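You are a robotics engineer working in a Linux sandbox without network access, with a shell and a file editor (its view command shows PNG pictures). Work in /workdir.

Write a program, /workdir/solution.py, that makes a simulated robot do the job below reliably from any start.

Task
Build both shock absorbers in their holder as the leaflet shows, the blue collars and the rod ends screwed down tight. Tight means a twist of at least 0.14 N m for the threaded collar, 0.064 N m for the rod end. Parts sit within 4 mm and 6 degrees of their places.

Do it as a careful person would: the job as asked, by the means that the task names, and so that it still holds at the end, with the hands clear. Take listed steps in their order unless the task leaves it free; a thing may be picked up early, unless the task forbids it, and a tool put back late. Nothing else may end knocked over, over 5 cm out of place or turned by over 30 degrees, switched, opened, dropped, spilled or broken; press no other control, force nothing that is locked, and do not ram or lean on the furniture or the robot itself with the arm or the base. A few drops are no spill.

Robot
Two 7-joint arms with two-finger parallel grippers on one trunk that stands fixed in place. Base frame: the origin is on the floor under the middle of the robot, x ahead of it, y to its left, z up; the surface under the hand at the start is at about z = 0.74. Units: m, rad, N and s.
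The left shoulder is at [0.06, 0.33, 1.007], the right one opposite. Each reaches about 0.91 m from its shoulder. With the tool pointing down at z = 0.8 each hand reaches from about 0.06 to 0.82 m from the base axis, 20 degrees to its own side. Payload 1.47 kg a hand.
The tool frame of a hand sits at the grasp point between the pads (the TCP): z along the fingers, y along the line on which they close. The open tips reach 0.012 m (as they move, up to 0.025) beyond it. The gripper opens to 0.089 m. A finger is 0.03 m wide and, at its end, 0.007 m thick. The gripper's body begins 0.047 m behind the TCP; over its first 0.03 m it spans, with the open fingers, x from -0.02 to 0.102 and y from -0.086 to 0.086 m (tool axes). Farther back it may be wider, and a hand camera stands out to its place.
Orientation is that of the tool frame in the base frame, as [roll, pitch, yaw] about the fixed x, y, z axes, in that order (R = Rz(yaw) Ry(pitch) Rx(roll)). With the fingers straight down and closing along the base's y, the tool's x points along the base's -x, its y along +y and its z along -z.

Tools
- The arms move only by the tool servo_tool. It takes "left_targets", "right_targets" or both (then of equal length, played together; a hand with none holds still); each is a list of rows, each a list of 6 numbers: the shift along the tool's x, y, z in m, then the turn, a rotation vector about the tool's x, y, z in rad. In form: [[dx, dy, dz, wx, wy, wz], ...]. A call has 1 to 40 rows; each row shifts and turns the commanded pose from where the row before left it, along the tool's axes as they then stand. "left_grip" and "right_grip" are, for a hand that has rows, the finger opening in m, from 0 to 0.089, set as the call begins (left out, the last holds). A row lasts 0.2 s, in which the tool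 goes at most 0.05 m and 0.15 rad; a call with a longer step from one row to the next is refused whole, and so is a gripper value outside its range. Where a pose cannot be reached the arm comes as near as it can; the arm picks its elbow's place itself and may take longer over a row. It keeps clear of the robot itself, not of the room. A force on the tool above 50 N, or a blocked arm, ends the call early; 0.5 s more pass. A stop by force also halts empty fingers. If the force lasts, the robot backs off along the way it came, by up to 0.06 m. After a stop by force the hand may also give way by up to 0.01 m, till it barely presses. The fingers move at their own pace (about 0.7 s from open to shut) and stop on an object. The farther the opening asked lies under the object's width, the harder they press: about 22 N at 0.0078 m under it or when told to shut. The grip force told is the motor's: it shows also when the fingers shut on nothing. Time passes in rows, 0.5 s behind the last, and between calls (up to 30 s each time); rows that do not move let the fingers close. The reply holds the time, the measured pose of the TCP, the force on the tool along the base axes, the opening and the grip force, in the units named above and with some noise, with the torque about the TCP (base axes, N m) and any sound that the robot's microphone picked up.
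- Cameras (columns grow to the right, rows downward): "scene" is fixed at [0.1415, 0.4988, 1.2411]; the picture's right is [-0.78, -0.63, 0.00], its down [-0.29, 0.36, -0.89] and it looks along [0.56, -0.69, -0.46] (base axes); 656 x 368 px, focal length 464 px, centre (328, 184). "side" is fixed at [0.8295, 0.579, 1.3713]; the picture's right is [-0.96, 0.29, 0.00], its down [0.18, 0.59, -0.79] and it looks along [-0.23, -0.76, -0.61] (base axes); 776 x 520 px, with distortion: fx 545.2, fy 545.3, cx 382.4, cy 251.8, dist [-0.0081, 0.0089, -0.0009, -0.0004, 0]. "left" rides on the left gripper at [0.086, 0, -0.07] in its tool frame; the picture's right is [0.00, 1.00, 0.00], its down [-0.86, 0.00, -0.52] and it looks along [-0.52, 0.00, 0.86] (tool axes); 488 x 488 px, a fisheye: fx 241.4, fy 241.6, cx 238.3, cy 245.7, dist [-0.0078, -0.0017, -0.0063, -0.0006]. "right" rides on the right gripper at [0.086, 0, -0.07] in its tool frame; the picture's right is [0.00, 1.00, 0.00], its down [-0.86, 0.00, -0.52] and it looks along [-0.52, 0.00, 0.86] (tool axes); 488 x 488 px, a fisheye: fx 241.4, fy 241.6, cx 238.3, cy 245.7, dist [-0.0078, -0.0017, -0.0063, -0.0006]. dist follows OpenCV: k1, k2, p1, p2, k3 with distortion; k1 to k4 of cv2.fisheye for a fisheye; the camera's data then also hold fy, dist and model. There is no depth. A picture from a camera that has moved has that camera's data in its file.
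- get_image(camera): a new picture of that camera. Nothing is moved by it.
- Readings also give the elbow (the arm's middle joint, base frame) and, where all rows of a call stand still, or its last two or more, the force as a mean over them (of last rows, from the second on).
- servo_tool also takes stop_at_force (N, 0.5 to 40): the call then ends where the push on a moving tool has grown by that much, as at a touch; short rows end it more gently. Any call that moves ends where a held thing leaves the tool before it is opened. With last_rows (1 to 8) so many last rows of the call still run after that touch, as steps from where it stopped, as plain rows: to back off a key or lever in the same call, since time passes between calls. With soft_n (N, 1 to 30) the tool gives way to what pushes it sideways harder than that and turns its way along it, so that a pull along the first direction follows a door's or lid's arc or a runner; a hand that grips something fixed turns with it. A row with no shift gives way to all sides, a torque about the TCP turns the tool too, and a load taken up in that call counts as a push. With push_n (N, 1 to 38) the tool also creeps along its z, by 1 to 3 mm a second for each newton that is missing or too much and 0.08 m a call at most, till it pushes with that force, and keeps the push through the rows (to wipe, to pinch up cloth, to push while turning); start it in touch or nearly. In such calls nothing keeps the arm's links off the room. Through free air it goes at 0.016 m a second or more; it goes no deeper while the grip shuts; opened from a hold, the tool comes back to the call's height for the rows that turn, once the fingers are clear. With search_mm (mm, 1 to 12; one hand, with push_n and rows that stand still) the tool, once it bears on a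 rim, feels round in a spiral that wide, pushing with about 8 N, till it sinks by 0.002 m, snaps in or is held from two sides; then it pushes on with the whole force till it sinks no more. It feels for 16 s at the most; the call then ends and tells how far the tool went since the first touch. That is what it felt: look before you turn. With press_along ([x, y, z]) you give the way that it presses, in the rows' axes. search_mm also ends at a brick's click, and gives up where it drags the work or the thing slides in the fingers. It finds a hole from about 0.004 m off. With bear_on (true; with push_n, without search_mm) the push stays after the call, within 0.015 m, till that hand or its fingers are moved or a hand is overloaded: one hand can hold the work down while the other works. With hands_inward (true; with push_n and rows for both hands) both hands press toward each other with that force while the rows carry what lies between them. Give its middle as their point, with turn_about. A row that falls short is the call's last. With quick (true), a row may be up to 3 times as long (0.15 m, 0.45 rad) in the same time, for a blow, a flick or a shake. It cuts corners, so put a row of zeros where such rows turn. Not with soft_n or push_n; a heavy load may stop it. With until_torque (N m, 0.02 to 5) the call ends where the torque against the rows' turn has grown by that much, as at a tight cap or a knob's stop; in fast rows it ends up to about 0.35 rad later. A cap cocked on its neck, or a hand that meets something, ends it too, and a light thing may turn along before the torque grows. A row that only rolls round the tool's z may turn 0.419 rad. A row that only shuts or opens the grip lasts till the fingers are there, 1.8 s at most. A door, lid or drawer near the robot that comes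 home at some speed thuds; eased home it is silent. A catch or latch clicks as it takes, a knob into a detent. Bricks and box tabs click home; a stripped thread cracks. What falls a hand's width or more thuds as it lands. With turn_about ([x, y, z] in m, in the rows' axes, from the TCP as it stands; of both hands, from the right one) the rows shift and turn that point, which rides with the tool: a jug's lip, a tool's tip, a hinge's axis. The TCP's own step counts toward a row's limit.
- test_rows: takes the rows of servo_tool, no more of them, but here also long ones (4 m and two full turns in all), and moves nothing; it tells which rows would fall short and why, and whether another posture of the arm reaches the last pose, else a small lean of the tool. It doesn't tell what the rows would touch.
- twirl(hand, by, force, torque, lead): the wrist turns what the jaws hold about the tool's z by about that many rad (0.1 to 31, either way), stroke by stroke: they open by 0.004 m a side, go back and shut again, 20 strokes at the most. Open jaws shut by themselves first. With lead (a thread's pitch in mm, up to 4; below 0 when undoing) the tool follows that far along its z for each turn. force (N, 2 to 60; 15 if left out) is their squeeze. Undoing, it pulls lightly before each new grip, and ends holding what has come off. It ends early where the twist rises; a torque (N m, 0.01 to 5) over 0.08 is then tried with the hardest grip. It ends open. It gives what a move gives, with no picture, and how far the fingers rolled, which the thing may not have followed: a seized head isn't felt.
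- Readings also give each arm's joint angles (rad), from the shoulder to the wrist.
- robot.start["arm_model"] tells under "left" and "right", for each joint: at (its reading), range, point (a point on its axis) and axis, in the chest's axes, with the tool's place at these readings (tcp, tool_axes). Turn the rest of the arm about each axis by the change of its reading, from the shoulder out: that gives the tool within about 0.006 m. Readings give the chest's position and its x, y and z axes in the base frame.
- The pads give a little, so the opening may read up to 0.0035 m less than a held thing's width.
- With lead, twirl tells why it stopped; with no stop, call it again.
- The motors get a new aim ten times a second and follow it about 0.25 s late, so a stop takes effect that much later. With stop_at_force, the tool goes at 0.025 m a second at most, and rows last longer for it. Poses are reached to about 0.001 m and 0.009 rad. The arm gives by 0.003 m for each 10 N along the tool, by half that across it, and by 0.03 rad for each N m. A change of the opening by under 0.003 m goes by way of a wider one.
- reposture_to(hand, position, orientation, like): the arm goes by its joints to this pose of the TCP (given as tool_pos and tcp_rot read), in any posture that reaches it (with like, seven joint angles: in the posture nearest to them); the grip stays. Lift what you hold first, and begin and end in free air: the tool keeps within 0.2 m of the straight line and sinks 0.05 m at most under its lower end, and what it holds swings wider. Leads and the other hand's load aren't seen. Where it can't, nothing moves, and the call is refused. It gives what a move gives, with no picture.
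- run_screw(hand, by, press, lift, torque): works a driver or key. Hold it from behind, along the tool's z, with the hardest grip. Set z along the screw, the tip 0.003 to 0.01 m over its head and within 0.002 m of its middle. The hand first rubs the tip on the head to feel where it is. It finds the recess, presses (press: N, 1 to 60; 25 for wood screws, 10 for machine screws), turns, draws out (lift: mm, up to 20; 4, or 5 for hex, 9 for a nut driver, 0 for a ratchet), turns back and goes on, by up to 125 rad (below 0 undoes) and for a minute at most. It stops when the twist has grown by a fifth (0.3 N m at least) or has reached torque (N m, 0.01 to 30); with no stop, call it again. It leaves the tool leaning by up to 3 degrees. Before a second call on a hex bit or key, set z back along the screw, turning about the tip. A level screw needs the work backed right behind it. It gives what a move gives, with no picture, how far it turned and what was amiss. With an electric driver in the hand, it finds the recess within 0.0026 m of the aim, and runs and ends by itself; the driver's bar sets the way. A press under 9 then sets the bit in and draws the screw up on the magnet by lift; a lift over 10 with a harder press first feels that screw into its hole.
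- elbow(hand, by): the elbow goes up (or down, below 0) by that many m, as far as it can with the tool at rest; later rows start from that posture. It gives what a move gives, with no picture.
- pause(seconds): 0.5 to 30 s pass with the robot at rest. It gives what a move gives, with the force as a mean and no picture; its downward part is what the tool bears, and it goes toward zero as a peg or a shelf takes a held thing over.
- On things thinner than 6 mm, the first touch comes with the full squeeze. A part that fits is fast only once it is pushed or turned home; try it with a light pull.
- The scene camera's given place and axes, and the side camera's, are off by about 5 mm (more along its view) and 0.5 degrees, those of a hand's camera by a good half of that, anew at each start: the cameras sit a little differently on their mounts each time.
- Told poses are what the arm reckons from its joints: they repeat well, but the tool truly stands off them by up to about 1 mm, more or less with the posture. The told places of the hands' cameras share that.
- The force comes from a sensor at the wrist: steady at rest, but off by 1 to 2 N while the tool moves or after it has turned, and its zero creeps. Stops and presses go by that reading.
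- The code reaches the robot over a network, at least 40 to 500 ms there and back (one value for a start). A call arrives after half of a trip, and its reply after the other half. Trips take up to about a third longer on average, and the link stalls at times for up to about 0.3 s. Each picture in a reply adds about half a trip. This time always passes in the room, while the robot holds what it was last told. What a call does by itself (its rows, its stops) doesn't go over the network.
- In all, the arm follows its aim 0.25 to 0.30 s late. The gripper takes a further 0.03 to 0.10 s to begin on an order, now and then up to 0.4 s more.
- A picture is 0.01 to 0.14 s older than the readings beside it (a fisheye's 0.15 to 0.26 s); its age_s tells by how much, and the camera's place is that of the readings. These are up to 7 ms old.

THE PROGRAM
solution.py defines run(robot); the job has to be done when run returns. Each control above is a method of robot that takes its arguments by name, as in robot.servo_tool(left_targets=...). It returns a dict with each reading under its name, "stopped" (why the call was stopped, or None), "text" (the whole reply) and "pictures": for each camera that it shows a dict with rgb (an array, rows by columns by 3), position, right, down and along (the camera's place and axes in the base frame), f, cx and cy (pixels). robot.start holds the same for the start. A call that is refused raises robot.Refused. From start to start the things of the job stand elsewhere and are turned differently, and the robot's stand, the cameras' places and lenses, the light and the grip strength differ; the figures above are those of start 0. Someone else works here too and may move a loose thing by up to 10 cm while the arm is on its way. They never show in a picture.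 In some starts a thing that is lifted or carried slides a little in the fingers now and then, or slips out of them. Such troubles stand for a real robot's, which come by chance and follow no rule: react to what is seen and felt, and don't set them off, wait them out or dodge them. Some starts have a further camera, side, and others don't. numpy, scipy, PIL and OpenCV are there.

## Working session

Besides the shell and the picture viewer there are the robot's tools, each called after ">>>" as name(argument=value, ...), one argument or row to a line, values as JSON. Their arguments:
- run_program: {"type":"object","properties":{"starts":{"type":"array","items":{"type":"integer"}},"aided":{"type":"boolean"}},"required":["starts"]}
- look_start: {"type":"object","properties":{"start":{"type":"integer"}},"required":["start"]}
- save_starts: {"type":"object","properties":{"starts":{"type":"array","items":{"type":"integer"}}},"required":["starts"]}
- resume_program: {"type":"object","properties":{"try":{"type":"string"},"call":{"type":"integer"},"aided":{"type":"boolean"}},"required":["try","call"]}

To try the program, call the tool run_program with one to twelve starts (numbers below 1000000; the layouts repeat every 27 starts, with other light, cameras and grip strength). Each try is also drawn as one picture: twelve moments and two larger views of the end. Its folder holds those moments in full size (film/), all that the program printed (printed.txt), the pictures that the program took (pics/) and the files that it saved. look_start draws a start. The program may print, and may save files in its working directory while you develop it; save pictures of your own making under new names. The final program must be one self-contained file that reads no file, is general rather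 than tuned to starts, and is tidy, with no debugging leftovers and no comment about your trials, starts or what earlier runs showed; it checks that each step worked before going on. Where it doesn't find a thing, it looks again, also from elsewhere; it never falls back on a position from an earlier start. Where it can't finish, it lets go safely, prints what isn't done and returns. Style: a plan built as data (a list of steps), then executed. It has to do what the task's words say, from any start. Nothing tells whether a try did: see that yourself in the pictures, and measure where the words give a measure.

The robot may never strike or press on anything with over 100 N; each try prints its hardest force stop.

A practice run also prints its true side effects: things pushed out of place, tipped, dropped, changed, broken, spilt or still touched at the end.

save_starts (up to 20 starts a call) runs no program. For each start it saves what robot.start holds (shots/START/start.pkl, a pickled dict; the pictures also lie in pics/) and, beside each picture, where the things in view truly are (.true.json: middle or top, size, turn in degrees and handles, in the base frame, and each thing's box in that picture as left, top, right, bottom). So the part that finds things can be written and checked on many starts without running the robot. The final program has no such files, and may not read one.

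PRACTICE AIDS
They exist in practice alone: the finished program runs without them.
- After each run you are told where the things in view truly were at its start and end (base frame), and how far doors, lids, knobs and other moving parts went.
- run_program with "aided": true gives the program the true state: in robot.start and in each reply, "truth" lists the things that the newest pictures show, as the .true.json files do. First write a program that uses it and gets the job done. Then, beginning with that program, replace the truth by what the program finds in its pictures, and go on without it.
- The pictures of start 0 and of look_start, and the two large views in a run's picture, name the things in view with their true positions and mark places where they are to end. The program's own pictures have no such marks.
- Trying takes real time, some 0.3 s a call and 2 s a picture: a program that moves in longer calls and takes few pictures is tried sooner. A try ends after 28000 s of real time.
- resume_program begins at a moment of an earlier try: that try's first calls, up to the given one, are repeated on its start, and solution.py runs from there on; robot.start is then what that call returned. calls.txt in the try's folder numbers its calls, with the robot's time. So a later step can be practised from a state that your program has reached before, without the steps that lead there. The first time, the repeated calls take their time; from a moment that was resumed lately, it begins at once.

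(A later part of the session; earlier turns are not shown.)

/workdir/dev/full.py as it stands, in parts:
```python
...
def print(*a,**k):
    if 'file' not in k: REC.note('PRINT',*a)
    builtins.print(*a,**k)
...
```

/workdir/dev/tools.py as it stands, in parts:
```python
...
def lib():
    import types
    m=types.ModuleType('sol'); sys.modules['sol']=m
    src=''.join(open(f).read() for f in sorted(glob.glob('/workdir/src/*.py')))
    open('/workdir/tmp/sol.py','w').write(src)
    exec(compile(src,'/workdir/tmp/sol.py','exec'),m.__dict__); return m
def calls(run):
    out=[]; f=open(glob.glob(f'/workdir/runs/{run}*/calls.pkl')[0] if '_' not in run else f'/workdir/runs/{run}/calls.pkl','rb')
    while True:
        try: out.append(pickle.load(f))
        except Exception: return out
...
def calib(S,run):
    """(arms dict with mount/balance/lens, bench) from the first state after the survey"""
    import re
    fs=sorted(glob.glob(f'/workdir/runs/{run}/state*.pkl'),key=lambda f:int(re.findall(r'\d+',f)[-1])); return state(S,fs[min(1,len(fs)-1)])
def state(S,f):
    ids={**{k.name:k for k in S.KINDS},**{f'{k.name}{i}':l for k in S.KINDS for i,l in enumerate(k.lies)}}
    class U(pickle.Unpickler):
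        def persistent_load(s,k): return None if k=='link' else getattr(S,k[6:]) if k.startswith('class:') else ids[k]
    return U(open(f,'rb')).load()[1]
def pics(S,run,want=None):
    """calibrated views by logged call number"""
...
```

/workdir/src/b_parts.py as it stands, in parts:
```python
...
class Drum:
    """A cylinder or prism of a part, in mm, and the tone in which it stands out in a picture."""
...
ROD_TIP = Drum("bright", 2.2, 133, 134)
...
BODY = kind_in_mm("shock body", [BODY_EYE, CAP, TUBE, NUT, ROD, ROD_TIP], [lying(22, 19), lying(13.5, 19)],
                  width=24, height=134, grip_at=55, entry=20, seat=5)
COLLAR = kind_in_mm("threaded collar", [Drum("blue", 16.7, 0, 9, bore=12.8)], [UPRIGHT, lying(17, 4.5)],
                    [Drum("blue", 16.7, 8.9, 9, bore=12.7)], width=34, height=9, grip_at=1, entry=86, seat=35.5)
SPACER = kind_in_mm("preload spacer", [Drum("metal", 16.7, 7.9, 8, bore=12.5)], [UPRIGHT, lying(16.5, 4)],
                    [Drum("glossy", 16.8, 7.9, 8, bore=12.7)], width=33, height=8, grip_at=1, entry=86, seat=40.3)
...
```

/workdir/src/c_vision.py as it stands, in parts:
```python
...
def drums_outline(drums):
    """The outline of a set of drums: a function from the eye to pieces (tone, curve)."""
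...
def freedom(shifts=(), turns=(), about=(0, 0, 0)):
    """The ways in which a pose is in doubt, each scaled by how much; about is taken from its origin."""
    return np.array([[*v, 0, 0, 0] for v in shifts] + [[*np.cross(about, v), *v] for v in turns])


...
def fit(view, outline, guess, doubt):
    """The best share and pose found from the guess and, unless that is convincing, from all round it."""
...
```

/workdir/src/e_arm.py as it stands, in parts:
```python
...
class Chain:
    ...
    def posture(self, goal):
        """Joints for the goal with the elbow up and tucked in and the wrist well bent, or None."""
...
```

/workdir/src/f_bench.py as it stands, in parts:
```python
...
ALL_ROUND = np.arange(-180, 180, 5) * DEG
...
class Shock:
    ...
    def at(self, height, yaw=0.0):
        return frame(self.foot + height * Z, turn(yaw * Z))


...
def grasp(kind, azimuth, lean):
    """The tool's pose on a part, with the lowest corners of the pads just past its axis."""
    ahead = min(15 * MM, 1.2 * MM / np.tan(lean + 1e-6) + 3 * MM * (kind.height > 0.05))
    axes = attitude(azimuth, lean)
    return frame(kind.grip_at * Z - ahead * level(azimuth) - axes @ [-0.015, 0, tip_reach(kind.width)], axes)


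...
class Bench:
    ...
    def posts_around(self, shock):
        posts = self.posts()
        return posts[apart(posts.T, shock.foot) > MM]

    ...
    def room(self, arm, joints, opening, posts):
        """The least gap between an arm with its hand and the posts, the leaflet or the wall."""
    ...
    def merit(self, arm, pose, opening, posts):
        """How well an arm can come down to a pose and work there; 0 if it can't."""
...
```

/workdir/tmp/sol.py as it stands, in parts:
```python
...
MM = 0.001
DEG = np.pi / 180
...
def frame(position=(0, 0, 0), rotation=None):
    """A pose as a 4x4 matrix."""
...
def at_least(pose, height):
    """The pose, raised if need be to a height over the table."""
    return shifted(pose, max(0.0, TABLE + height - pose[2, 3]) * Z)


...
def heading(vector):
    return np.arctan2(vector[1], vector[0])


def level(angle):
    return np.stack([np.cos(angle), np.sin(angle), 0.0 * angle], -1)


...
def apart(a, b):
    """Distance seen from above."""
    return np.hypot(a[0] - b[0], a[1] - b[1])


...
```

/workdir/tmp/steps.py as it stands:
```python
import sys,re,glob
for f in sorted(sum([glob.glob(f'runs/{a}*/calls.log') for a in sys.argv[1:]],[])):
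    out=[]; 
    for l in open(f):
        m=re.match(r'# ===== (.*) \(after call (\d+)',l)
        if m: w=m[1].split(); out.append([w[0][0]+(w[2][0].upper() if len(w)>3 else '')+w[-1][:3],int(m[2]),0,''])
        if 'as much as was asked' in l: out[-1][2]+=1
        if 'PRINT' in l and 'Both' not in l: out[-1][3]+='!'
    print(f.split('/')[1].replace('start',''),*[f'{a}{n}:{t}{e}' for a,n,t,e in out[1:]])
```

>>> run_program(
  starts=[38,31,32,33,37],
  aided=true,
)

```text
start 38: the program ran to its end; ended at 1344 s after 552 calls; force stops 0; side effects: none; picture: runs/028_start38/film.png
truly, at the start (base frame, m): shock body middle [0.586, 0.085, 0.762], turned -70.0 degrees; preload spacer middle [0.732, 0.109, 0.744], turned 49.0 degrees; bump stop middle [0.712, 0.032, 0.746], turned -87.0 degrees; coil spring middle [0.762, -0.098, 0.777], turned -5.0 degrees; spring cup middle [0.538, 0.193, 0.746], turned -83.0 degrees; shock body middle [0.593, -0.231, 0.762], turned -91.0 degrees; preload spacer middle [0.694, -0.263, 0.744], turned 100.0 degrees; bump stop middle [0.771, -0.157, 0.746], turned 179.0 degrees; coil spring middle [0.687, -0.131, 0.777], turned -9.0 degrees; spring cup middle [0.448, -0.156, 0.746], turned -128.0 degrees; threaded collar middle [0.585, 0.295, 0.744], turned -25.0 degrees; rod end middle [0.728, -0.027, 0.756], turned -78.0 degrees; threaded collar middle [0.471, -0.037, 0.744], turned -89.0 degrees; rod end middle [0.783, -0.262, 0.756], turned -16.0 degrees; shock rest middle [0.573, 0.08, 0.752], turned -70.0 degrees; shock rest middle [0.579, -0.23, 0.752], turned -91.0 degrees
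truly, at the end (base frame, m): shock body middle [0.63, -0.102, 0.812], turned 86.0 degrees; preload spacer middle [0.63, -0.018, 0.784], turned 33.0 degrees; bump stop middle [0.63, -0.018, 0.839], turned -104.0 degrees; coil spring middle [0.63, -0.103, 0.826], turned -124.0 degrees; spring cup middle [0.63, -0.018, 0.865], turned -33.0 degrees; shock body middle [0.63, -0.018, 0.812], turned 91.0 degrees; preload spacer middle [0.63, -0.102, 0.784], turned 86.0 degrees; bump stop middle [0.63, -0.102, 0.839], turned 48.0 degrees; coil spring middle [0.63, -0.019, 0.826], turned 89.0 degrees; spring cup middle [0.63, -0.102, 0.865], turned 25.0 degrees; threaded collar middle [0.63, -0.018, 0.776], turned 138.0 degrees; rod end middle [0.63, -0.018, 0.888], turned 91.0 degrees; threaded collar middle [0.63, -0.102, 0.776], turned 62.0 degrees; rod end middle [0.63, -0.102, 0.888], turned -107.0 degrees; post collar middle [0.525, 0.405, 0.744], turned -90.0 degrees; narrow foam wheel middle [0.565, 0.455, 0.765], turned 0.0 degrees
Both shock absorbers are built.

start 31: the program ran to its end; ended at 1337 s after 509 calls; force stops 0; side effects: none; picture: runs/028_start31/film.png
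truly, at the start (base frame, m): shock body middle [0.651, 0.073, 0.762], turned -77.0 degrees; preload spacer middle [0.844, 0.217, 0.744], turned 132.0 degrees; bump stop middle [0.648, 0.168, 0.746], turned 35.0 degrees; coil spring middle [0.439, -0.047, 0.777], turned -117.0 degrees; spring cup middle [0.441, 0.251, 0.746], turned -13.0 degrees; shock body middle [0.584, -0.237, 0.762], turned -66.0 degrees; preload spacer middle [0.741, -0.249, 0.744], turned 95.0 degrees; bump stop middle [0.537, -0.035, 0.746], turned -178.0 degrees; coil spring middle [0.742, -0.386, 0.777], turned -115.0 degrees; spring cup middle [0.442, -0.372, 0.746], turned -84.0 degrees; threaded collar middle [0.593, 0.18, 0.744], turned 82.0 degrees; rod end middle [0.642, -0.072, 0.76], turned 65.0 degrees; threaded collar middle [0.735, -0.029, 0.744], turned 19.0 degrees; rod end middle [0.678, -0.174, 0.756], turned -21.0 degrees; shock rest middle [0.571, -0.243, 0.752], turned -66.0 degrees; shock rest middle [0.638, 0.07, 0.752], turned -77.0 degrees
truly, at the end (base frame, m): shock body middle [0.63, -0.102, 0.812], turned 88.0 degrees; preload spacer middle [0.63, -0.018, 0.784], turned 89.0 degrees; bump stop middle [0.63, -0.017, 0.839], turned 36.0 degrees; coil spring middle [0.63, -0.019, 0.826], turned -56.0 degrees; spring cup middle [0.63, -0.018, 0.865], turned 33.0 degrees; shock body middle [0.63, -0.018, 0.812], turned 87.0 degrees; preload spacer middle [0.63, -0.102, 0.784], turned 111.0 degrees; bump stop middle [0.63, -0.102, 0.839], turned 34.0 degrees; coil spring middle [0.63, -0.103, 0.826], turned -112.0 degrees; spring cup middle [0.63, -0.102, 0.865], turned 143.0 degrees; threaded collar middle [0.63, -0.018, 0.776], turned 82.0 degrees; rod end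 middle [0.63, -0.018, 0.888], turned 142.0 degrees; threaded collar middle [0.63, -0.102, 0.776], turned 103.0 degrees; rod end middle [0.63, -0.102, 0.888], turned 129.0 degrees; post collar middle [0.525, 0.405, 0.744], turned -90.0 degrees; narrow foam wheel middle [0.565, 0.455, 0.765], turned 0.0 degrees
Both shock absorbers are built.

start 32: the program ran to its end; ended at 504 s after 266 calls; force stops 0; side effects: none; picture: runs/028_start32/film.png
truly, at the start (base frame, m): shock body middle [0.621, 0.093, 0.762], turned -69.0 degrees; preload spacer middle [0.421, 0.147, 0.744], turned -49.0 degrees; bump stop middle [0.739, -0.013, 0.746], turned 122.0 degrees; coil spring middle [0.625, 0.234, 0.777], turned 120.0 degrees; spring cup middle [0.674, 0.016, 0.746], turned -126.0 degrees; shock body middle [0.599, -0.197, 0.762], turned -78.0 degrees; preload spacer middle [0.666, -0.425, 0.744], turned -180.0 degrees; bump stop middle [0.616, -0.3, 0.746], turned 6.0 degrees; coil spring middle [0.551, -0.047, 0.777], turned 142.0 degrees; spring cup middle [0.4, -0.233, 0.746], turned -55.0 degrees; threaded collar middle [0.705, -0.064, 0.744], turned -112.0 degrees; rod end middle [0.691, 0.242, 0.756], turned 47.0 degrees; threaded collar middle [0.874, -0.351, 0.744], turned -44.0 degrees; rod end middle [0.734, -0.175, 0.756], turned -153.0 degrees; shock rest middle [0.608, 0.088, 0.752], turned -69.0 degrees; shock rest middle [0.586, -0.2, 0.752], turned -78.0 degrees
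truly, at the end (base frame, m): shock body middle [0.632, -0.16, 0.765], turned 173.0 degrees; preload spacer middle [0.421, 0.147, 0.744], turned -49.0 degrees; bump stop middle [0.739, -0.013, 0.746], turned 122.0 degrees; coil spring middle [0.625, 0.234, 0.777], turned 120.0 degrees; spring cup middle [0.674, 0.016, 0.746], turned -126.0 degrees; shock body middle [0.63, -0.017, 0.812], turned 88.0 degrees; preload spacer middle [0.666, -0.425, 0.744], turned -180.0 degrees; bump stop middle [0.616, -0.3, 0.746], turned 6.0 degrees; coil spring middle [0.452, -0.06, 0.777], turned -37.0 degrees; spring cup middle [0.4, -0.233, 0.746], turned -55.0 degrees; threaded collar middle [0.551, -0.06, 0.744], turned 1.0 degrees; rod end middle [0.691, 0.242, 0.756], turned 47.0 degrees; rod end middle [0.553, -0.337, 0.756], turned 63.0 degrees; post collar middle [0.525, 0.405, 0.744], turned -90.0 degrees; narrow foam wheel middle [0.565, 0.455, 0.765], turned 0.0 degrees; speed controller middle [0.58, 0.35, 0.75], turned -90.0 degrees
stand the right body: the body did not go into its socket
stand the right body: the body did not go into its socket
stand the right body: the body did not go into its socket
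stand the right body: the body did not go into its socket
stand the right body: the body did not go into its socket
stand the right body: the body did not go into its socket
Not done: stand the right body, and the 17 steps after it.

start 33: the program ran to its end; ended at 1384 s after 539 calls; force stops 0; side effects: none; picture: runs/028_start33/film.png
truly, at the start (base frame, m): shock body middle [0.606, -0.007, 0.762], turned -105.0 degrees; preload spacer middle [0.444, -0.013, 0.744], turned -64.0 degrees; bump stop middle [0.725, -0.02, 0.746], turned 158.0 degrees; coil spring middle [0.728, -0.172, 0.777], turned -13.0 degrees; spring cup middle [0.553, -0.157, 0.746], turned 67.0 degrees; shock body middle [0.631, -0.293, 0.762], turned -57.0 degrees; preload spacer middle [0.711, -0.103, 0.744], turned -145.0 degrees; bump stop middle [0.73, -0.321, 0.746], turned -119.0 degrees; coil spring middle [0.671, -0.392, 0.777], turned 41.0 degrees; spring cup middle [0.47, -0.217, 0.746], turned -154.0 degrees; threaded collar middle [0.769, 0.166, 0.744], turned 118.0 degrees; rod end middle [0.465, 0.111, 0.756], turned -84.0 degrees; threaded collar middle [0.471, -0.489, 0.744], turned -110.0 degrees; rod end middle [0.723, -0.503, 0.756], turned 10.0 degrees; shock rest middle [0.593, -0.004, 0.752], turned -105.0 degrees; speed controller middle [0.58, 0.25, 0.75], turned -90.0 degrees
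truly, at the end (base frame, m): shock body middle [0.63, -0.202, 0.812], turned 88.0 degrees; preload spacer middle [0.63, -0.118, 0.784], turned -4.0 degrees; bump stop middle [0.63, -0.118, 0.839], turned 127.0 degrees; coil spring middle [0.629, -0.117, 0.826], turned 60.0 degrees; spring cup middle [0.63, -0.118, 0.865], turned -38.0 degrees; shock body middle [0.63, -0.118, 0.812], turned 87.0 degrees; preload spacer middle [0.63, -0.203, 0.784], turned -56.0 degrees; bump stop middle [0.63, -0.202, 0.839], turned 60.0 degrees; coil spring middle [0.629, -0.202, 0.826], turned -137.0 degrees; spring cup middle [0.63, -0.202, 0.865], turned -123.0 degrees; threaded collar middle [0.63, -0.118, 0.776], turned 92.0 degrees; rod end middle [0.63, -0.118, 0.888], turned -69.0 degrees; threaded collar middle [0.63, -0.202, 0.776], turned 131.0 degrees; rod end middle [0.63, -0.202, 0.888], turned -65.0 degrees; narrow foam wheel middle [0.565, 0.355, 0.765], turned 0.0 degrees; post collar middle [0.525, 0.305, 0.744], turned -90.0 degrees
stand the right body: the body did not go into its socket
Both shock absorbers are built.

start 37: the program ran to its end; ended at 1458 s after 602 calls; force stops 1, the hardest at 50 N; side effects: none; picture: runs/028_start37/film.png
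truly, at the start (base frame, m): shock body middle [0.618, 0.017, 0.762], turned -98.0 degrees; preload spacer middle [0.669, 0.215, 0.744], turned -99.0 degrees; bump stop middle [0.488, 0.072, 0.746], turned -128.0 degrees; coil spring middle [0.743, -0.065, 0.777], turned 83.0 degrees; spring cup middle [0.493, 0.198, 0.746], turned 98.0 degrees; shock body middle [0.605, -0.222, 0.762], turned -86.0 degrees; preload spacer middle [0.45, -0.289, 0.744], turned -125.0 degrees; bump stop middle [0.494, -0.12, 0.746], turned -66.0 degrees; coil spring middle [0.715, -0.466, 0.777], turned -96.0 degrees; spring cup middle [0.669, -0.307, 0.746], turned -75.0 degrees; threaded collar middle [0.732, -0.231, 0.744], turned -69.0 degrees; rod end middle [0.679, 0.131, 0.756], turned -161.0 degrees; threaded collar middle [0.572, -0.162, 0.744], turned -44.0 degrees; rod end middle [0.609, -0.308, 0.756], turned 178.0 degrees; shock rest middle [0.604, 0.019, 0.752], turned -98.0 degrees; shock rest middle [0.591, -0.223, 0.752], turned -86.0 degrees
truly, at the end (base frame, m): shock body middle [0.63, -0.152, 0.812], turned -93.0 degrees; preload spacer middle [0.63, -0.068, 0.784], turned -97.0 degrees; bump stop middle [0.63, -0.068, 0.839], turned -66.0 degrees; coil spring middle [0.631, -0.067, 0.826], turned 156.0 degrees; spring cup middle [0.63, -0.067, 0.865], turned -86.0 degrees; shock body middle [0.63, -0.068, 0.812], turned 89.0 degrees; preload spacer middle [0.63, -0.152, 0.784], turned 86.0 degrees; bump stop middle [0.63, -0.152, 0.839], turned 52.0 degrees; coil spring middle [0.631, -0.153, 0.826], turned 83.0 degrees; spring cup middle [0.63, -0.152, 0.865], turned 128.0 degrees; threaded collar middle [0.63, -0.152, 0.776], turned -55.0 degrees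; rod end middle [0.63, -0.068, 0.888], turned 88.0 degrees; threaded collar middle [0.63, -0.068, 0.776], turned -55.0 degrees; rod end middle [0.63, -0.152, 0.888], turned -75.0 degrees; post collar middle [0.525, 0.355, 0.744], turned -90.0 degrees; narrow foam wheel middle [0.565, 0.405, 0.765], turned 0.0 degrees
stand the right body: the shock body has slipped out of the left hand
Both shock absorbers are built.
```

```bash
cd /workdir; mkdir -p keep && cat src/*.py > keep/v028.py; r=32; n=$(grep -n "stand the right body (after" runs/028_start$r/calls.log | cut -d: -f1); T=1 W=150 ./lg 028_start$r $((n+5)) $((n+75)) | grep -E 'saf|^#' | sed 's/stops so.*//; s/: the force.*//'; ./py tmp/steps.py 028 | cut -c1-250
```

```text
116 l n=9 saf=4 p[567.3,71.1,776.5] az21.0 l7.9 F[-0.1,-0.1,0.0] T[0.03,-0.01,-0.01] w40.7/0.1
# reposture_to REFUSED it found no way there; nothing moved
# fit 0.66 moved [-2.2 -1.6 -2.1] [-0.1 -1.4  3.5]
# hold shock body [458.7, 38.4, 917.8] z[0.63, -0.453, 0.63] yaw79.7 err[-0.1, 1.1, 1.0] true yaw-169.0 tilt54
# fit 0.50 moved [ 0.9  0.3 -0.7] [ 1.4  0.2 -1.2]
127 r n=6 saf=5 p[507.8,-9.0,968.0] az68.8 l67.4 F[0.3,0.0,-0.2] T[0.03,0.02,0.04] w49.7/0.0
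# fit 0.62 moved [-0.4  0.1 -0.4] [0.8 0.6 1.7]
# hold shock body [630.8, -101.6, 783.9] z[0.009, -0.012, 1.0] yaw121.8 err[0.5, -0.4, 1.9] true yaw-155.0 tilt2
138 r n=17 saf=5 p[630.6,-109.6,845.7] az90.6 l39.2 F[-0.8,-0.4,0.1] T[0.0,0.04,-0.01] w23.8/27.7 STOP row 9
141 r n=17 saf=5 p[631.6,-109.4,845.8] az90.6 l39.2 F[-0.6,-0.1,0.2] T[0.0,0.06,0.02] w23.8/28.4 STOP row 9
147 r n=17 saf=5 p[630.0,-108.1,845.2] az90.7 l39.0 F[-0.1,-0.5,0.1] T[-0.02,0.02,0.01] w23.8/28.2 STOP row 9
150 r n=17 saf=5 p[629.9,-111.3,845.3] az90.6 l39.0 F[0.1,0.0,0.5] T[0.02,-0.04,-0.01] w23.8/27.6 STOP row 10
# PRINT stand the right body: the body did not go into its socket
# fit 0.62 moved [ 0.2  0.1 -0.6] [ 0.1 -0.1 -0.5]
# hold shock body [631.4, -100.8, 784.2] z[-0.002, -0.001, 1.0] yaw119.6 err[1.3, -0.9, 2.2] true yaw-156.0 tilt1
156 r n=17 saf=5 p[630.4,-109.7,845.1] az91.0 l39.0 F[-0.4,-0.1,0.1] T[0.01,0.01,-0.01] w23.8/27.6 STOP row 9
160 r n=17 saf=5 p[632.1,-108.8,846.5] az91.2 l39.0 F[-0.3,0.2,0.1] T[-0.01,0.06,0.02] w23.8/27.8 STOP row 9
163 r n=17 saf=5 p[629.8,-108.2,845.3] az91.1 l39.0 F[0.0,0.0,0.3] T[-0.01,-0.03,-0.01] w23.8/28.4 STOP row 10
169 r n=17 saf=5 p[629.7,-111.0,845.2] az91.1 l39.0 F[0.6,0.2,0.4] T[0.0,-0.03,0.01] w23.8/28.0 STOP row 10
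# PRINT stand the right body: the body did not go into its socket
# fit 0.64 moved [ 0.1  0.1 -0.6] [ 0.1 -0.  -1.3]
# hold shock body [631.5, -100.6, 784.2] z[-0.001, -0.004, 1.0] yaw118.9 err[1.4, 0.2, 1.2] true yaw-156.0 tilt1
028_31 mroo36:1 sLbod48:1 sRbod78:2 fLcol108:3 tLcol132:0 fRcol212:1 tRcol232:0 fLspa303:1 fRspa323:1 fLsto339:1 fRsto354:1 fLspr371:1 fRspr388:1 fLcup405:1 fRcup420:1 sLend438:1 tLend455:0 sRend469:1 tRend489:0 tHawa503:0
028_32 mroo35:3 sLbod73:4 sRbod111:24!!!!!! tHawa259:1!
028_33 mroo35:2 sLbod60:2 sRbod91:6! fLcol141:1 tLcol158:0 fRcol244:1 tRcol263:0 fLspa328:1 fRspa345:1 fLsto364:1 fRsto380:1 fLspr395:1 fRspr413:1 fLcup433:1 fRcup450:1 sLend465:1 tLend486:0 sRend500:1 tRend519:0 tHawa533:0
028_37 mroo35:2 sLbod61:2 sRbod91:5! fLcol160:3 tLcol185:0 fRcol262:4 tRcol293:0 fLspa375:1 fRspa395:4 fLsto424:1 fRsto440:1 fLspr455:1 fRspr472:1 fLcup490:1 fRcup511:1 sLend528:1 tLend546:0 sRend560:1 tRend578:0 tHawa592:0
028_38 mroo35:2 sLbod59:2 sRbod91:2 fLcol119:1 tLcol139:0 fRcol224:1 tRcol245:0 fLspa316:3 fRspa341:1 fLsto357:1 fRsto373:1 fLspr393:1 fRspr412:1 fLcup431:1 fRcup448:1 sLend464:1 tLend486:0 sRend500:2 tRend530:0 tHawa544:0
```

View /workdir/runs/028_start38/film.png

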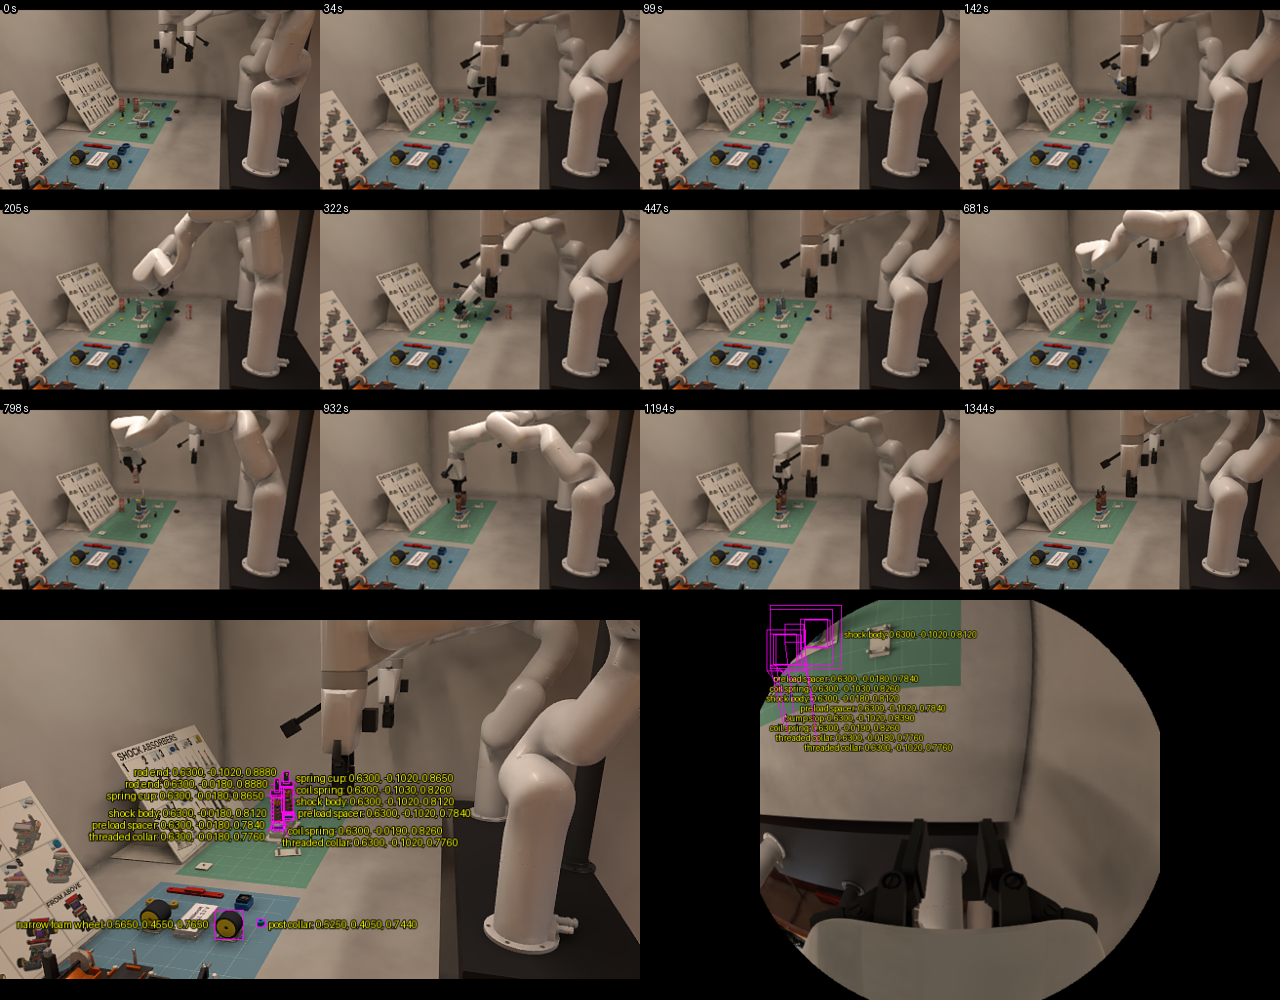

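```bash
cd /workdir && cat > tmp/f7.py <<'EOF'
from tools import *
S=lib(); globals().update({k:v for k,v in vars(S).items() if not k.startswith('__')})
for f,h in (('028_start32/state73',0),('028_start32/state111',1),('028_start33/state60',0),('028_start33/state91',1)):
    st=state(S,f'runs/{f}.pkl'); b=st['bench']; arm=st['arms'][h]; sh=b.shocks[arm.hand]; o=[]
    for az in range(-170,181,10):
        p=sh.at(BODY.seat)@grasp(BODY,az*DEG,40*DEG); q=arm.chain.posture(p); hi=arm.chain.posture(at_least(p,0.185))
        if q is not None: o.append(f"{az}:{b.room(arm,q,0.036,b.posts_around(sh))/MM:.0f}{'!'*(hi is None)}")
    print(f,arm.hand,*o)
EOF
./py tmp/f7.py; r=37; n=$(grep -n "slipped" runs/028_start$r/calls.log | cut -d: -f1); W=150 ./lg 028_start$r $((n-4)) $((n+100)) | sed '/=====/,$d' | grep -vE 'PIC|repos r|fit' | sed 's/stops so.*//; s/: the force.*//' | awk 'NR<6 || /saf|^#/'
```

```text
028_start32/state73 left -130:48! -120:48 -110:48 -100:48 -90:48 -80:48 -70:48 0:41 10:40 20:39 30:39 40:41 50:42 60:48
028_start32/state111 right -90:-1 -80:1 -70:-1 -60:-2 -50:-2 -40:2 -30:1 -20:7 -10:13 60:45 70:49 80:50 90:52 100:51 110:49 120:45 130:43 140:41!
028_start33/state60 left -120:52! -110:53 -100:53 -90:51 -80:49 -70:48 -10:41 0:41 10:40 20:39 30:39 40:153
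028_start33/state91 right -120:-2! -110:-2 -100:1 -90:-1 -80:1 -70:-1 -60:-2 -50:-2 -40:2 -30:1 -20:7 50:43 60:45 70:47 80:49 90:52 100:51 110:49 120:45 130:43 140:41!
95 l n=1 p[562.1,24.9,808.7] az-7.3 l0.0 F[-0.2,0.2,0.3] w40.9/0.1
96 l n=8 saf=4 p[561.7,24.3,776.6] az-7.3 l0.0 F[-0.2,-0.2,-0.3] w40.9/0.1
97 l n=1 grip=0.0 p[561.6,24.3,776.8] az-7.3 l0.0 F[-0.1,-0.3,0.0] w27.5/26.1
98 l n=6 p[562.3,24.0,860.7] az-7.3 l0.0 F[0.1,-0.1,-0.3] w0.0/16.1 STOP row 6: the held thing left the tool
# PRINT stand the right body: the shock body has slipped out of the left hand
# identify shock body 0.72
# sight shock body True [539.6, 23.3, 762.0] z[0.995, -0.105, 0.0] yaw0.0 err[1.2, -0.7, 2.0] true yaw-102.0 tilt95
117 l n=8 saf=4 p[549.3,21.6,777.7] az-6.0 l0.1 F[-0.1,0.0,-0.2] w40.3/0.1
# hold shock body [458.8, 40.6, 919.8] z[0.598, -0.471, 0.649] yaw76.8 err[-1.1, 0.1, 0.2] true yaw-129.0 tilt52
127 r n=6 saf=5 p[504.4,-7.2,972.2] az71.1 l68.3 F[0.2,0.0,-0.3] w49.6/0.1
# reposture_to REFUSED it found no way there; nothing moved
# hold shock body [630.1, -151.2, 783.3] z[-0.014, 0.008, 1.0] yaw-1.6 err[-1.9, 0.3, -0.7] true yaw146.0 tilt1
138 r n=17 saf=5 p[622.3,-147.1,842.7] az-21.5 l39.4 F[-0.5,-0.1,0.3] w24.1/25.8 STOP row 10
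141 r n=17 saf=5 p[625.4,-148.0,843.0] az-21.4 l39.5 F[-0.4,-0.3,0.4] w24.1/25.9 STOP row 11
144 r n=17 saf=5 p[621.7,-146.2,842.0] az-21.5 l39.4 F[-1.0,0.7,-0.2] w24.1/26.0 STOP row 11
147 r n=17 saf=5 p[621.7,-149.4,842.0] az-21.5 l39.4 F[-0.3,0.0,0.2] w24.1/25.6 STOP row 10
# reposture_to REFUSED it found no way there; nothing moved
# hold shock body [629.6, -152.5, 784.5] z[-0.0, 0.018, 1.0] yaw120.2 err[0.6, -1.2, -1.5] true yaw-92.0 tilt1
157 r n=17 saf=5 p[631.2,-160.0,834.2] az98.4 l39.9 F[0.0,-0.5,-0.1] w24.1/26.4 STOP row 15
158 r n=8 saf=10 p[631.5,-160.1,829.5] az98.6 l40.0 F[-2.7,-2.5,5.6] w24.1/26.3
```

```bash
cd /workdir && sed -i 's/grasp(BODY,az\*DEG,40\*DEG)/shifted(grasp(BODY,az*DEG,28*DEG),0.007*Z)/; s/range(-170,181,10)/range(-165,181,15)/' tmp/f7.py && ./py tmp/f7.py; cat > st <<'EOF'
#!/bin/bash
# st RUN "step title" [regex]: lines of one step
cd /workdir; n=$(grep -n "$2 (after" runs/$1/calls.log | cut -d: -f1); W=${W:-160} ./lg $1 $((n+1)) $((n+900)) | sed '/=====/,$d' | grep -E "${3:-saf|^#}" | grep -v REFUSED | sed 's/stops so.*//; s/: the force on the tool changed.*//; s/ z\[0.0, 0.0, 1.0\] yaw0.0//'
EOF
chmod +x st; ./st 028_start37 "fit the right collar" 'saf=3|hold|fit|axis'; ./st 028_start37 "fit the right preload spacer" 'saf=3|hold|fit|axis'; ./st 028_start38 "fit the left preload spacer" 'saf=3|hold|fit|axis'; T=1 ./st 028_start38 "start the right rod end" . | tail -22
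```

```text
028_start32/state73 left -135:128! -120:129 -105:128 -90:131 -75:138 -60:145 0:41 15:40 30:42 45:44 60:145 75:139!
028_start32/state111 right -120:12! -105:7 -90:7 -75:7 -60:12 -45:6 -30:6 -15:9 60:43 75:48 90:52 105:48 120:43 135:40 150:37
028_start33/state60 left -120:136! -105:135 -90:138 -75:145 -60:152 -45:152 -30:153 -15:157 0:162 15:157 30:42 45:152!
028_start33/state91 right -135:7 -120:12 -105:7 -90:7 -75:7 -60:12 -45:6 -30:6 45:40 60:43 75:48 90:52 105:48 120:43 135:40 150:37 165:31
# fit 0.85 moved [-0.4 -0.3  0. ] [0. 0. 0.]
# fit 0.56 moved [-0.  -1.3 -0. ] [0. 0. 0.]
# hold threaded collar [622.4, -178.2, 893.4] z[-0.003, -0.001, 1.0] yaw15.0 err[-0.7, -1.2, -0.1] true yaw-54.0 tilt0
# fit 1.00 moved [ 0.8 -0.3  0. ] [0. 0. 0.]
# axis off [ 0.8 -0.3]
275 r n=10 saf=3 p[629.6,-155.6,867.1] az74.9 l39.4 F[-0.2,0.2,-0.1] w34.8/25.9 
277 r n=17 saf=3 p[628.9,-155.8,851.2] az74.8 l39.3 F[-0.1,0.1,0.4] w34.8/25.6 STOP row 16
282 r n=10 saf=3 p[629.8,-155.6,852.1] az74.9 l39.3 F[-0.4,-0.2,0.6] w34.8/25.9 STOP row 8
287 r n=9 saf=3 p[629.0,-154.0,852.2] az74.9 l39.4 F[0.2,0.0,0.2] w34.8/26.3 STOP row 8
290 r n=10 saf=3 p[629.0,-155.9,845.8] az74.9 l39.4 F[-0.2,0.1,-0.1] w34.8/25.8 
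291 r n=19 saf=3 p[628.7,-156.3,804.8] az74.9 l39.4 F[0.4,0.5,0.0] w34.5/26.0 STOP row 18
# fit 0.95 moved [0.8 0.1 0. ] [0. 0. 0.]
# fit 0.80 moved [-0.3 -1.5 -0. ] [0. 0. 0.]
# hold preload spacer [622.2, -179.1, 893.8] z[0.0, -0.004, 1.0] yaw-149.9 err[-0.8, -1.1, -0.2] true yaw71.0 tilt1
# fit 1.00 moved [ 0.4 -0.1  0. ] [0. 0. 0.]
# axis off [ 0.4 -0.1]
409 r n=10 saf=3 p[629.0,-156.1,867.2] az75.0 l40.2 F[0.1,0.1,0.1] w33.1/24.3 
410 r n=17 saf=3 p[629.2,-156.5,851.7] az75.1 l40.2 F[-0.3,0.0,0.3] w33.1/24.5 STOP row 16
414 r n=10 saf=3 p[630.2,-156.4,851.9] az75.1 l40.2 F[-0.3,0.1,-0.2] w33.1/24.7 STOP row 8
417 r n=10 saf=3 p[628.4,-154.9,852.0] az75.1 l40.2 F[-0.6,-0.3,0.4] w33.1/24.5 STOP row 7
421 r n=9 saf=3 p[628.6,-156.9,847.1] az75.1 l40.2 F[0.2,-0.2,0.2] w33.1/25.0 
422 r n=18 saf=3 p[628.3,-156.9,809.2] az75.1 l40.2 F[-0.1,-0.6,0.2] w33.1/24.5 STOP row 18
# fit 0.99 moved [0.4 0.2 0. ] [0. 0. 0.]
# fit 0.75 moved [-0.1  0.2 -0. ] [0. 0. 0.]
# hold preload spacer [630.9, 7.9, 892.6] z[-0.002, -0.002, 1.0] yaw-15.1 err[-0.1, -0.1, 0.6] true yaw33.0 tilt0
# fit 1.00 moved [0.3 0.2 0. ] [0. 0. 0.]
# axis off [0.3 0.2]
328 l n=10 saf=3 p[630.1,-13.2,867.7] az-90.0 l40.0 F[0.2,0.3,-0.1] w33.2/19.9
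330 l n=17 saf=3 p[631.3,-14.6,852.4] az-90.0 l40.0 F[-0.3,-0.1,0.1] w33.2/20.0 STOP row 16
335 l n=10 saf=3 p[631.9,-13.5,853.1] az-90.1 l40.0 F[-0.4,0.0,0.4] w33.2/20.4 STOP row 8
338 l n=10 saf=3 p[629.7,-13.4,846.9] az-90.0 l40.0 F[0.2,0.1,0.0] w33.2/19.6
339 l n=18 saf=3 p[630.4,-13.1,809.9] az-90.0 l40.0 F[-0.1,-0.4,0.5] w33.2/19.6 STOP row 18
514 repos r  p[550.0,-320.5,820.0] az89.7 l0.1 F[0.1,-0.6,-0.8] T[0.11,0.06,-0.02] w25.2/0.1
515 r n=1 grip=0.031 p[550.1,-320.5,820.0] az90.2 l0.1 F[0.0,-0.5,-0.7] T[0.09,0.04,-0.01] w31.3/0.0
516 PIC right
# sight rod end True [551.0, -322.8, 740.0] z[0.0, -0.0, 1.0] yaw3.8 err[-0.0, -2.8, 0.5] true yaw-81.0 tilt0
517 r n=1 p[551.2,-322.5,806.1] az94.0 l0.1 F[0.0,-0.3,-0.6] T[0.08,0.02,-0.01] w31.3/0.0
518 r n=9 saf=4 p[551.2,-322.7,771.0] az93.9 l0.1 F[-0.2,-0.1,0.2] T[0.01,-0.02,0.0] w31.3/0.1
519 r n=1 grip=0.0 p[551.2,-322.6,771.1] az93.9 l0.1 F[0.0,-0.1,0.2] T[0.02,0.0,0.0] w12.8/19.7
520 r n=3 p[550.9,-322.5,811.5] az93.9 l0.1 F[0.0,-0.1,-0.2] T[0.02,0.0,-0.01] w12.8/19.6
521 repos r  p[639.1,-116.4,940.7] az121.6 l0.1 F[-0.6,0.3,-0.4] T[-0.03,-0.11,0.0] w12.8/20.1
522 r n=2 p[638.5,-116.3,924.2] az121.6 l0.1 F[0.0,-0.1,-0.2] T[0.02,-0.01,0.01] w12.8/19.2
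523 PIC right
# fit 0.89 moved [-0.3 -0.1  0. ] [0. 0. 0.]
# hold rod end [638.2, -116.5, 893.1] z[0.004, -0.0, 1.0] yaw31.5 err[1.2, -3.5, -0.4] true yaw-53.0 tilt0
# fit 0.46 moved [ 0.4 -1.6  0. ] [0. 0. 0.]
# axis off [0. 0.]
524 r n=3 p[630.7,-102.7,916.0] az122.0 l0.1 F[-0.1,-0.2,-0.5] T[0.02,-0.01,0.01] w12.8/19.7
525 r n=17 saf=3 p[631.0,-102.7,910.0] az122.0 l0.1 F[0.1,0.4,0.6] T[-0.07,0.02,0.01] w12.8/19.5 STOP row 14
526 r n=28 p[629.9,-102.6,909.2] az-98.1 l0.3 F[0.2,0.3,-1.5] T[-0.05,-0.03,0.02] w12.8/19.8
527 r n=5 p[628.4,-102.0,908.9] az-98.0 l0.5 F[0.8,0.1,-0.2] T[-0.06,-0.11,0.02] w12.8/19.7
528 r n=7 p[631.7,-103.1,909.0] az-98.0 l0.1 F[-0.7,0.4,-0.2] T[-0.03,0.07,0.0] w12.8/19.9
529 r n=1 p[630.3,-102.8,909.1] az-98.0 l0.4 F[0.8,0.3,-0.9] T[-0.02,-0.04,0.02] w12.8/19.9
530 r n=1 grip=0.0248 p[630.1,-103.0,910.0] az-98.0 l0.3 F[0.2,0.2,0.2] T[-0.04,0.02,0.0] w25.2/0.2
```

```bash
cd /workdir && cat > tmp/f7.py <<'EOF'
from tools import *
S=lib(); globals().update({k:v for k,v in vars(S).items() if not k.startswith('__')})
for lean,up in ((40,0),(22,8),(15,11)):
  print(lean)
  for f in ('028_start32/state111','028_start33/state91','028_start37/state91',glob.glob('runs/025_start0/state*')[0][5:-4]):
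    st=calib(S,f.split('/')[0]); b=st['bench']; b.things=[]; o=[]
    for arm in st['arms']:
        sh=b.shocks[arm.hand]; b.shocks['left'].parts=[BODY]*(arm.hand=='right')
        ok=np.array([b.merit(arm,sh.at(BODY.seat+up*MM)@grasp(BODY,az,lean*DEG),0.036,b.posts_around(sh))>0 for az in ALL_ROUND])
        o.append(''.join('#' if x else '.' for x in ok[:36]|ok[36:]))
    print(*o,b.holder[:2,3].round(2))
EOF
./py tmp/f7.py
```

```text
40
########################............ ...........##################..####. [ 0.63 -0.06]
#########....##########...........## .........####################..##... [ 0.63 -0.16]
###########.############...........# ..........###################..###.. [ 0.63 -0.11]Traceback (most recent call last):
  File "/workdir/tmp/f7.py", line 9, in <module>
    ok=np.array([b.merit(arm,sh.at(BODY.seat+up*MM)@grasp(BODY,az,lean*DEG),0.036,b.posts_around(sh))>0 for az in ALL_ROUND])
                 ~~~~~~~^^^^^^^^^^^^^^^^^^^^^^^^^^^^^^^^^^^^^^^^^^^^^^^^^^^^^^^^^^^^^^^^^^^^^^^^^^^^^
  File "/workdir/tmp/sol.py", line 1033, in merit
    room = 0 if high is None else min(self.room(arm, low, opening, posts), self.room(arm, high, opening, posts[:0]))
                                      ~~~~~~~~~^^^^^^^^^^^^^^^^^^^^^^^^^^
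  File "/workdir/tmp/sol.py", line 1021, in room
    before_leaflet = (self.leaflet - x) * np.cos(LEAFLET_LEAN) + z * np.sin(LEAFLET_LEAN)
                      ^^^^^^^^^^^^
AttributeError: 'Bench' object has no attribute 'leaflet'
```

```bash
cd /workdir && sed -i "s/b.things=\[\]; o=\[\]/b.things=[]; o=[]; b.leaflet=getattr(b,'leaflet',0.147)/" tmp/f7.py && ./py tmp/f7.py | tail -11
```

```text
#########......##########..........# ..........################..#..###.. [ 0.68 -0.11]
22
#################################### #################################### [ 0.63 -0.06]
########......###################### ......############################## [ 0.63 -0.16]
#################################### ##....############################## [ 0.63 -0.11]
########........#################### #################################### [ 0.68 -0.11]
15
#################################### #################################### [ 0.63 -0.06]
#######........##################### #################################### [ 0.63 -0.16]
#################################### #################################### [ 0.63 -0.11]
######............################## #################################### [ 0.68 -0.11]
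```

```bash
cd /workdir && cat > tmp/f8.py <<'EOF'
from tools import *
import os,re
S=lib(); globals().update({k:v for k,v in vars(S).items() if not k.startswith('__')})
R={COLLAR:[],SPACER:[]}
for run in sorted(os.listdir('runs')):
    if run[:3] not in ('026','027','028'): continue
    want={}
    for l in open(f'runs/{run}/calls.log'):
        if 'get_image' in l: last=int(l.split()[0])
        for k in R:
            if l.startswith('# hold '+k.name): want[last]=k
    for n,v in pics(S,run,list(want)).items():
        k=want[n]; near=lambda nm:min([t for t in v.truth if t['name']==nm],key=lambda t:apart(t['centre'],v.tool[:3,3]+0.03*level(heading(v.tool[:3,0]))))
        try: t,b=near(k.name),near('shock body')
        except ValueError: continue
        az=heading(v.tool[:3,0]); A=np.array([level(az),level(az+np.pi/2)])/MM
        p=frame(np.array(t['centre'])-k.height/2*Z); s,q=fit(v,drums_outline(k.face),p,freedom([2*MM*X,2*MM*Y])); e=A@(q-p)[:3,3]
        p=frame(np.array([*b['centre'][:2],0.745])); s1,q1=fit(v,drums_outline([ROD_TIP]),p,freedom([2*MM*X,2*MM*Y]))
        s2,q2=fit(v,drums_outline([Drum('blue',7,87.5,88.2,flats=6),Drum('',2.9,88.2,134)]),p,freedom([2*MM*X,2*MM*Y],[4*DEG*Z]))
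        R[k].append([s,s1,s2,*e,*(e-A@(q1-p)[:3,3]),*(e-A@(q2-p)[:3,3]),*(A@(q1-q2)[:3,3])])
np.set_printoptions(suppress=True,linewidth=150)
print('shares | ring err | rel tip | rel nut | tip-nut')
for k,v in R.items(): v=np.array(v); print(k.name,len(v),'\n',v.mean(0).round(2),'\n',v.std(0).round(2),'\n',v.min(0).round(2),'\n',v.max(0).round(2))
EOF
./py tmp/f8.py; for r in 31 33 37 38; do for s in left right; do T=1 W=200 ./st 028_start$r "start the $s rod end" ' n=(5|7) p.*w1[23]' | tail -2 | sed 's/.* p/p/; s/ l0.. F.* T/ T/' | paste - -; done; done; T=1 W=200 ./st 028_start38 "tighten the right rod end" . 
```

```text
shares | ring err | rel tip | rel nut | tip-nut
threaded collar 35 
 [ 0.79  1.    0.89 -0.1  -0.01 -0.13 -0.13 -0.49 -0.22 -0.35 -0.09] 
 [0.13 0.   0.07 0.57 0.77 0.47 0.36 0.5  0.36 0.2  0.16] 
 [ 0.47  1.    0.71 -1.38 -1.39 -1.43 -0.7  -1.87 -0.83 -0.89 -0.47] 
 [1.   1.   1.   0.97 1.62 0.83 0.73 0.91 0.66 0.08 0.27]
preload spacer 34 
 [ 0.74  1.    0.95 -0.1  -0.26  0.06 -0.18 -0.22 -0.27 -0.28 -0.09] 
 [0.05 0.   0.06 0.77 0.96 0.34 0.66 0.36 0.7  0.27 0.18] 
 [ 0.66  1.    0.77 -2.13 -1.92 -0.75 -1.41 -0.99 -1.69 -1.63 -0.4 ] 
 [0.85 1.   1.   1.22 2.4  0.77 1.09 0.44 1.39 0.01 0.33]
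p[628.5,-18.1,908.4] az-91.5 T[-0.06,-0.12,-0.02] w12.9/27.9	p[631.2,-18.0,908.1] az-91.5 T[0.01,0.09,-0.02] w12.9/27.7
p[627.4,-101.5,908.0] az-98.1 T[-0.09,-0.16,-0.01] w12.9/27.9	p[630.6,-102.0,907.7] az-98.1 T[0.05,0.12,-0.02] w12.9/28.5
p[628.5,-119.2,908.6] az-99.9 T[0.05,-0.07,0.0] w12.8/27.8	p[631.6,-119.7,908.5] az-99.9 T[0.02,0.09,0.0] w12.8/27.8
p[627.4,-202.4,908.7] az-107.4 T[-0.09,-0.18,0.02] w12.8/28.3	p[631.1,-202.9,908.4] az-107.3 T[0.06,0.08,0.02] w12.8/27.8
p[628.1,-69.8,908.5] az-94.9 T[0.0,-0.1,-0.01] w12.8/25.8 	p[631.3,-70.2,908.2] az-94.9 T[0.05,0.07,-0.01] w12.8/26.3 
p[626.7,-153.2,908.2] az-102.2 T[-0.06,-0.09,0.01] w12.8/25.7 	p[630.1,-153.7,908.1] az-102.2 T[0.02,0.17,-0.01] w12.8/26.0 
p[627.6,-18.0,908.1] az-151.5 T[-0.27,-0.01,0.02] w12.8/19.6	p[628.5,-21.2,907.8] az-151.5 T[0.05,0.09,0.04] w12.8/19.8
p[628.4,-102.0,908.9] az-98.0 T[-0.06,-0.11,0.02] w12.8/19.7	p[631.7,-103.1,909.0] az-98.0 T[-0.03,0.07,0.0] w12.8/19.9
531 r n=1 p[630.1,-102.8,905.8] az-98.0 l0.3 F[0.1,-0.1,0.4] T[0.02,0.01,0.0] w25.2/0.1
532 twirl r by=6.2832 lead=1.0 torque=0.096 p[630.6,-102.6,904.4] az-98.2 l0.1 F[0.0,0.1,0.7] T[-0.01,0.0,0.01] w20.1/0.0 fingers rolled=6.283 strokes=3
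533 r n=1 p[630.5,-102.6,906.7] az-98.2 l0.1 F[-0.1,0.1,0.7] T[0.0,-0.02,0.01] w20.1/0.1
534 twirl r by=6.2832 lead=1.0 torque=0.096 p[629.7,-103.4,906.4] az-98.4 l0.4 F[0.1,0.1,0.6] T[-0.01,0.0,0.01] w20.1/0.2 fingers rolled=6.283 strokes=3
535 r n=1 p[629.7,-103.5,905.2] az-98.4 l0.1 F[0.4,0.1,0.4] T[-0.02,0.05,0.0] w20.1/0.1
536 twirl r by=6.2832 lead=1.0 torque=0.096 p[630.8,-103.6,905.4] az-98.2 l0.4 F[0.0,0.0,0.7] T[0.0,0.0,0.0] w20.1/0.1 fingers rolled=6.283 strokes=3
537 r n=1 p[630.8,-102.6,905.9] az-98.2 l0.3 F[-0.3,0.1,0.2] T[-0.01,-0.05,0.0] w20.1/0.2
538 twirl r by=6.2832 lead=1.0 torque=0.096 p[629.8,-102.7,904.7] az-98.1 l0.8 F[0.0,0.2,0.2] T[-0.01,0.0,0.01] w20.1/0.0 fingers rolled=6.283 strokes=3
539 r n=1 p[629.8,-102.6,905.4] az-98.1 l0.4 F[-0.1,0.2,0.2] T[-0.02,-0.01,0.0] w20.1/0.0
540 twirl r by=6.2832 lead=1.0 torque=0.096 p[630.1,-103.7,904.9] az-98.1 l0.6 F[0.1,0.1,0.3] T[0.0,0.01,0.01] w21.3/0.2 fingers rolled=6.283 strokes=3
541 r n=1 p[630.1,-102.7,906.0] az-98.1 l0.2 F[-0.1,0.2,0.3] T[-0.01,-0.02,0.01] w21.3/0.1
542 twirl r by=6.2832 lead=1.0 torque=0.096 p[630.8,-102.7,906.0] az53.0 l0.5 F[0.1,0.0,0.6] T[0.02,0.04,-0.01] w20.4/0.3 stopped=the twist at the wrist rose to the torque asked for fingers rolled=3.3
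543 r n=1 grip=0.031 p[630.8,-102.6,906.0] az53.0 l0.5 F[0.1,0.2,0.8] T[-0.02,0.03,-0.01] w31.3/0.0
544 r n=3 p[630.7,-103.0,950.0] az53.0 l0.5 F[0.2,-0.2,0.5] T[0.03,0.03,0.01] w31.3/0.0
```

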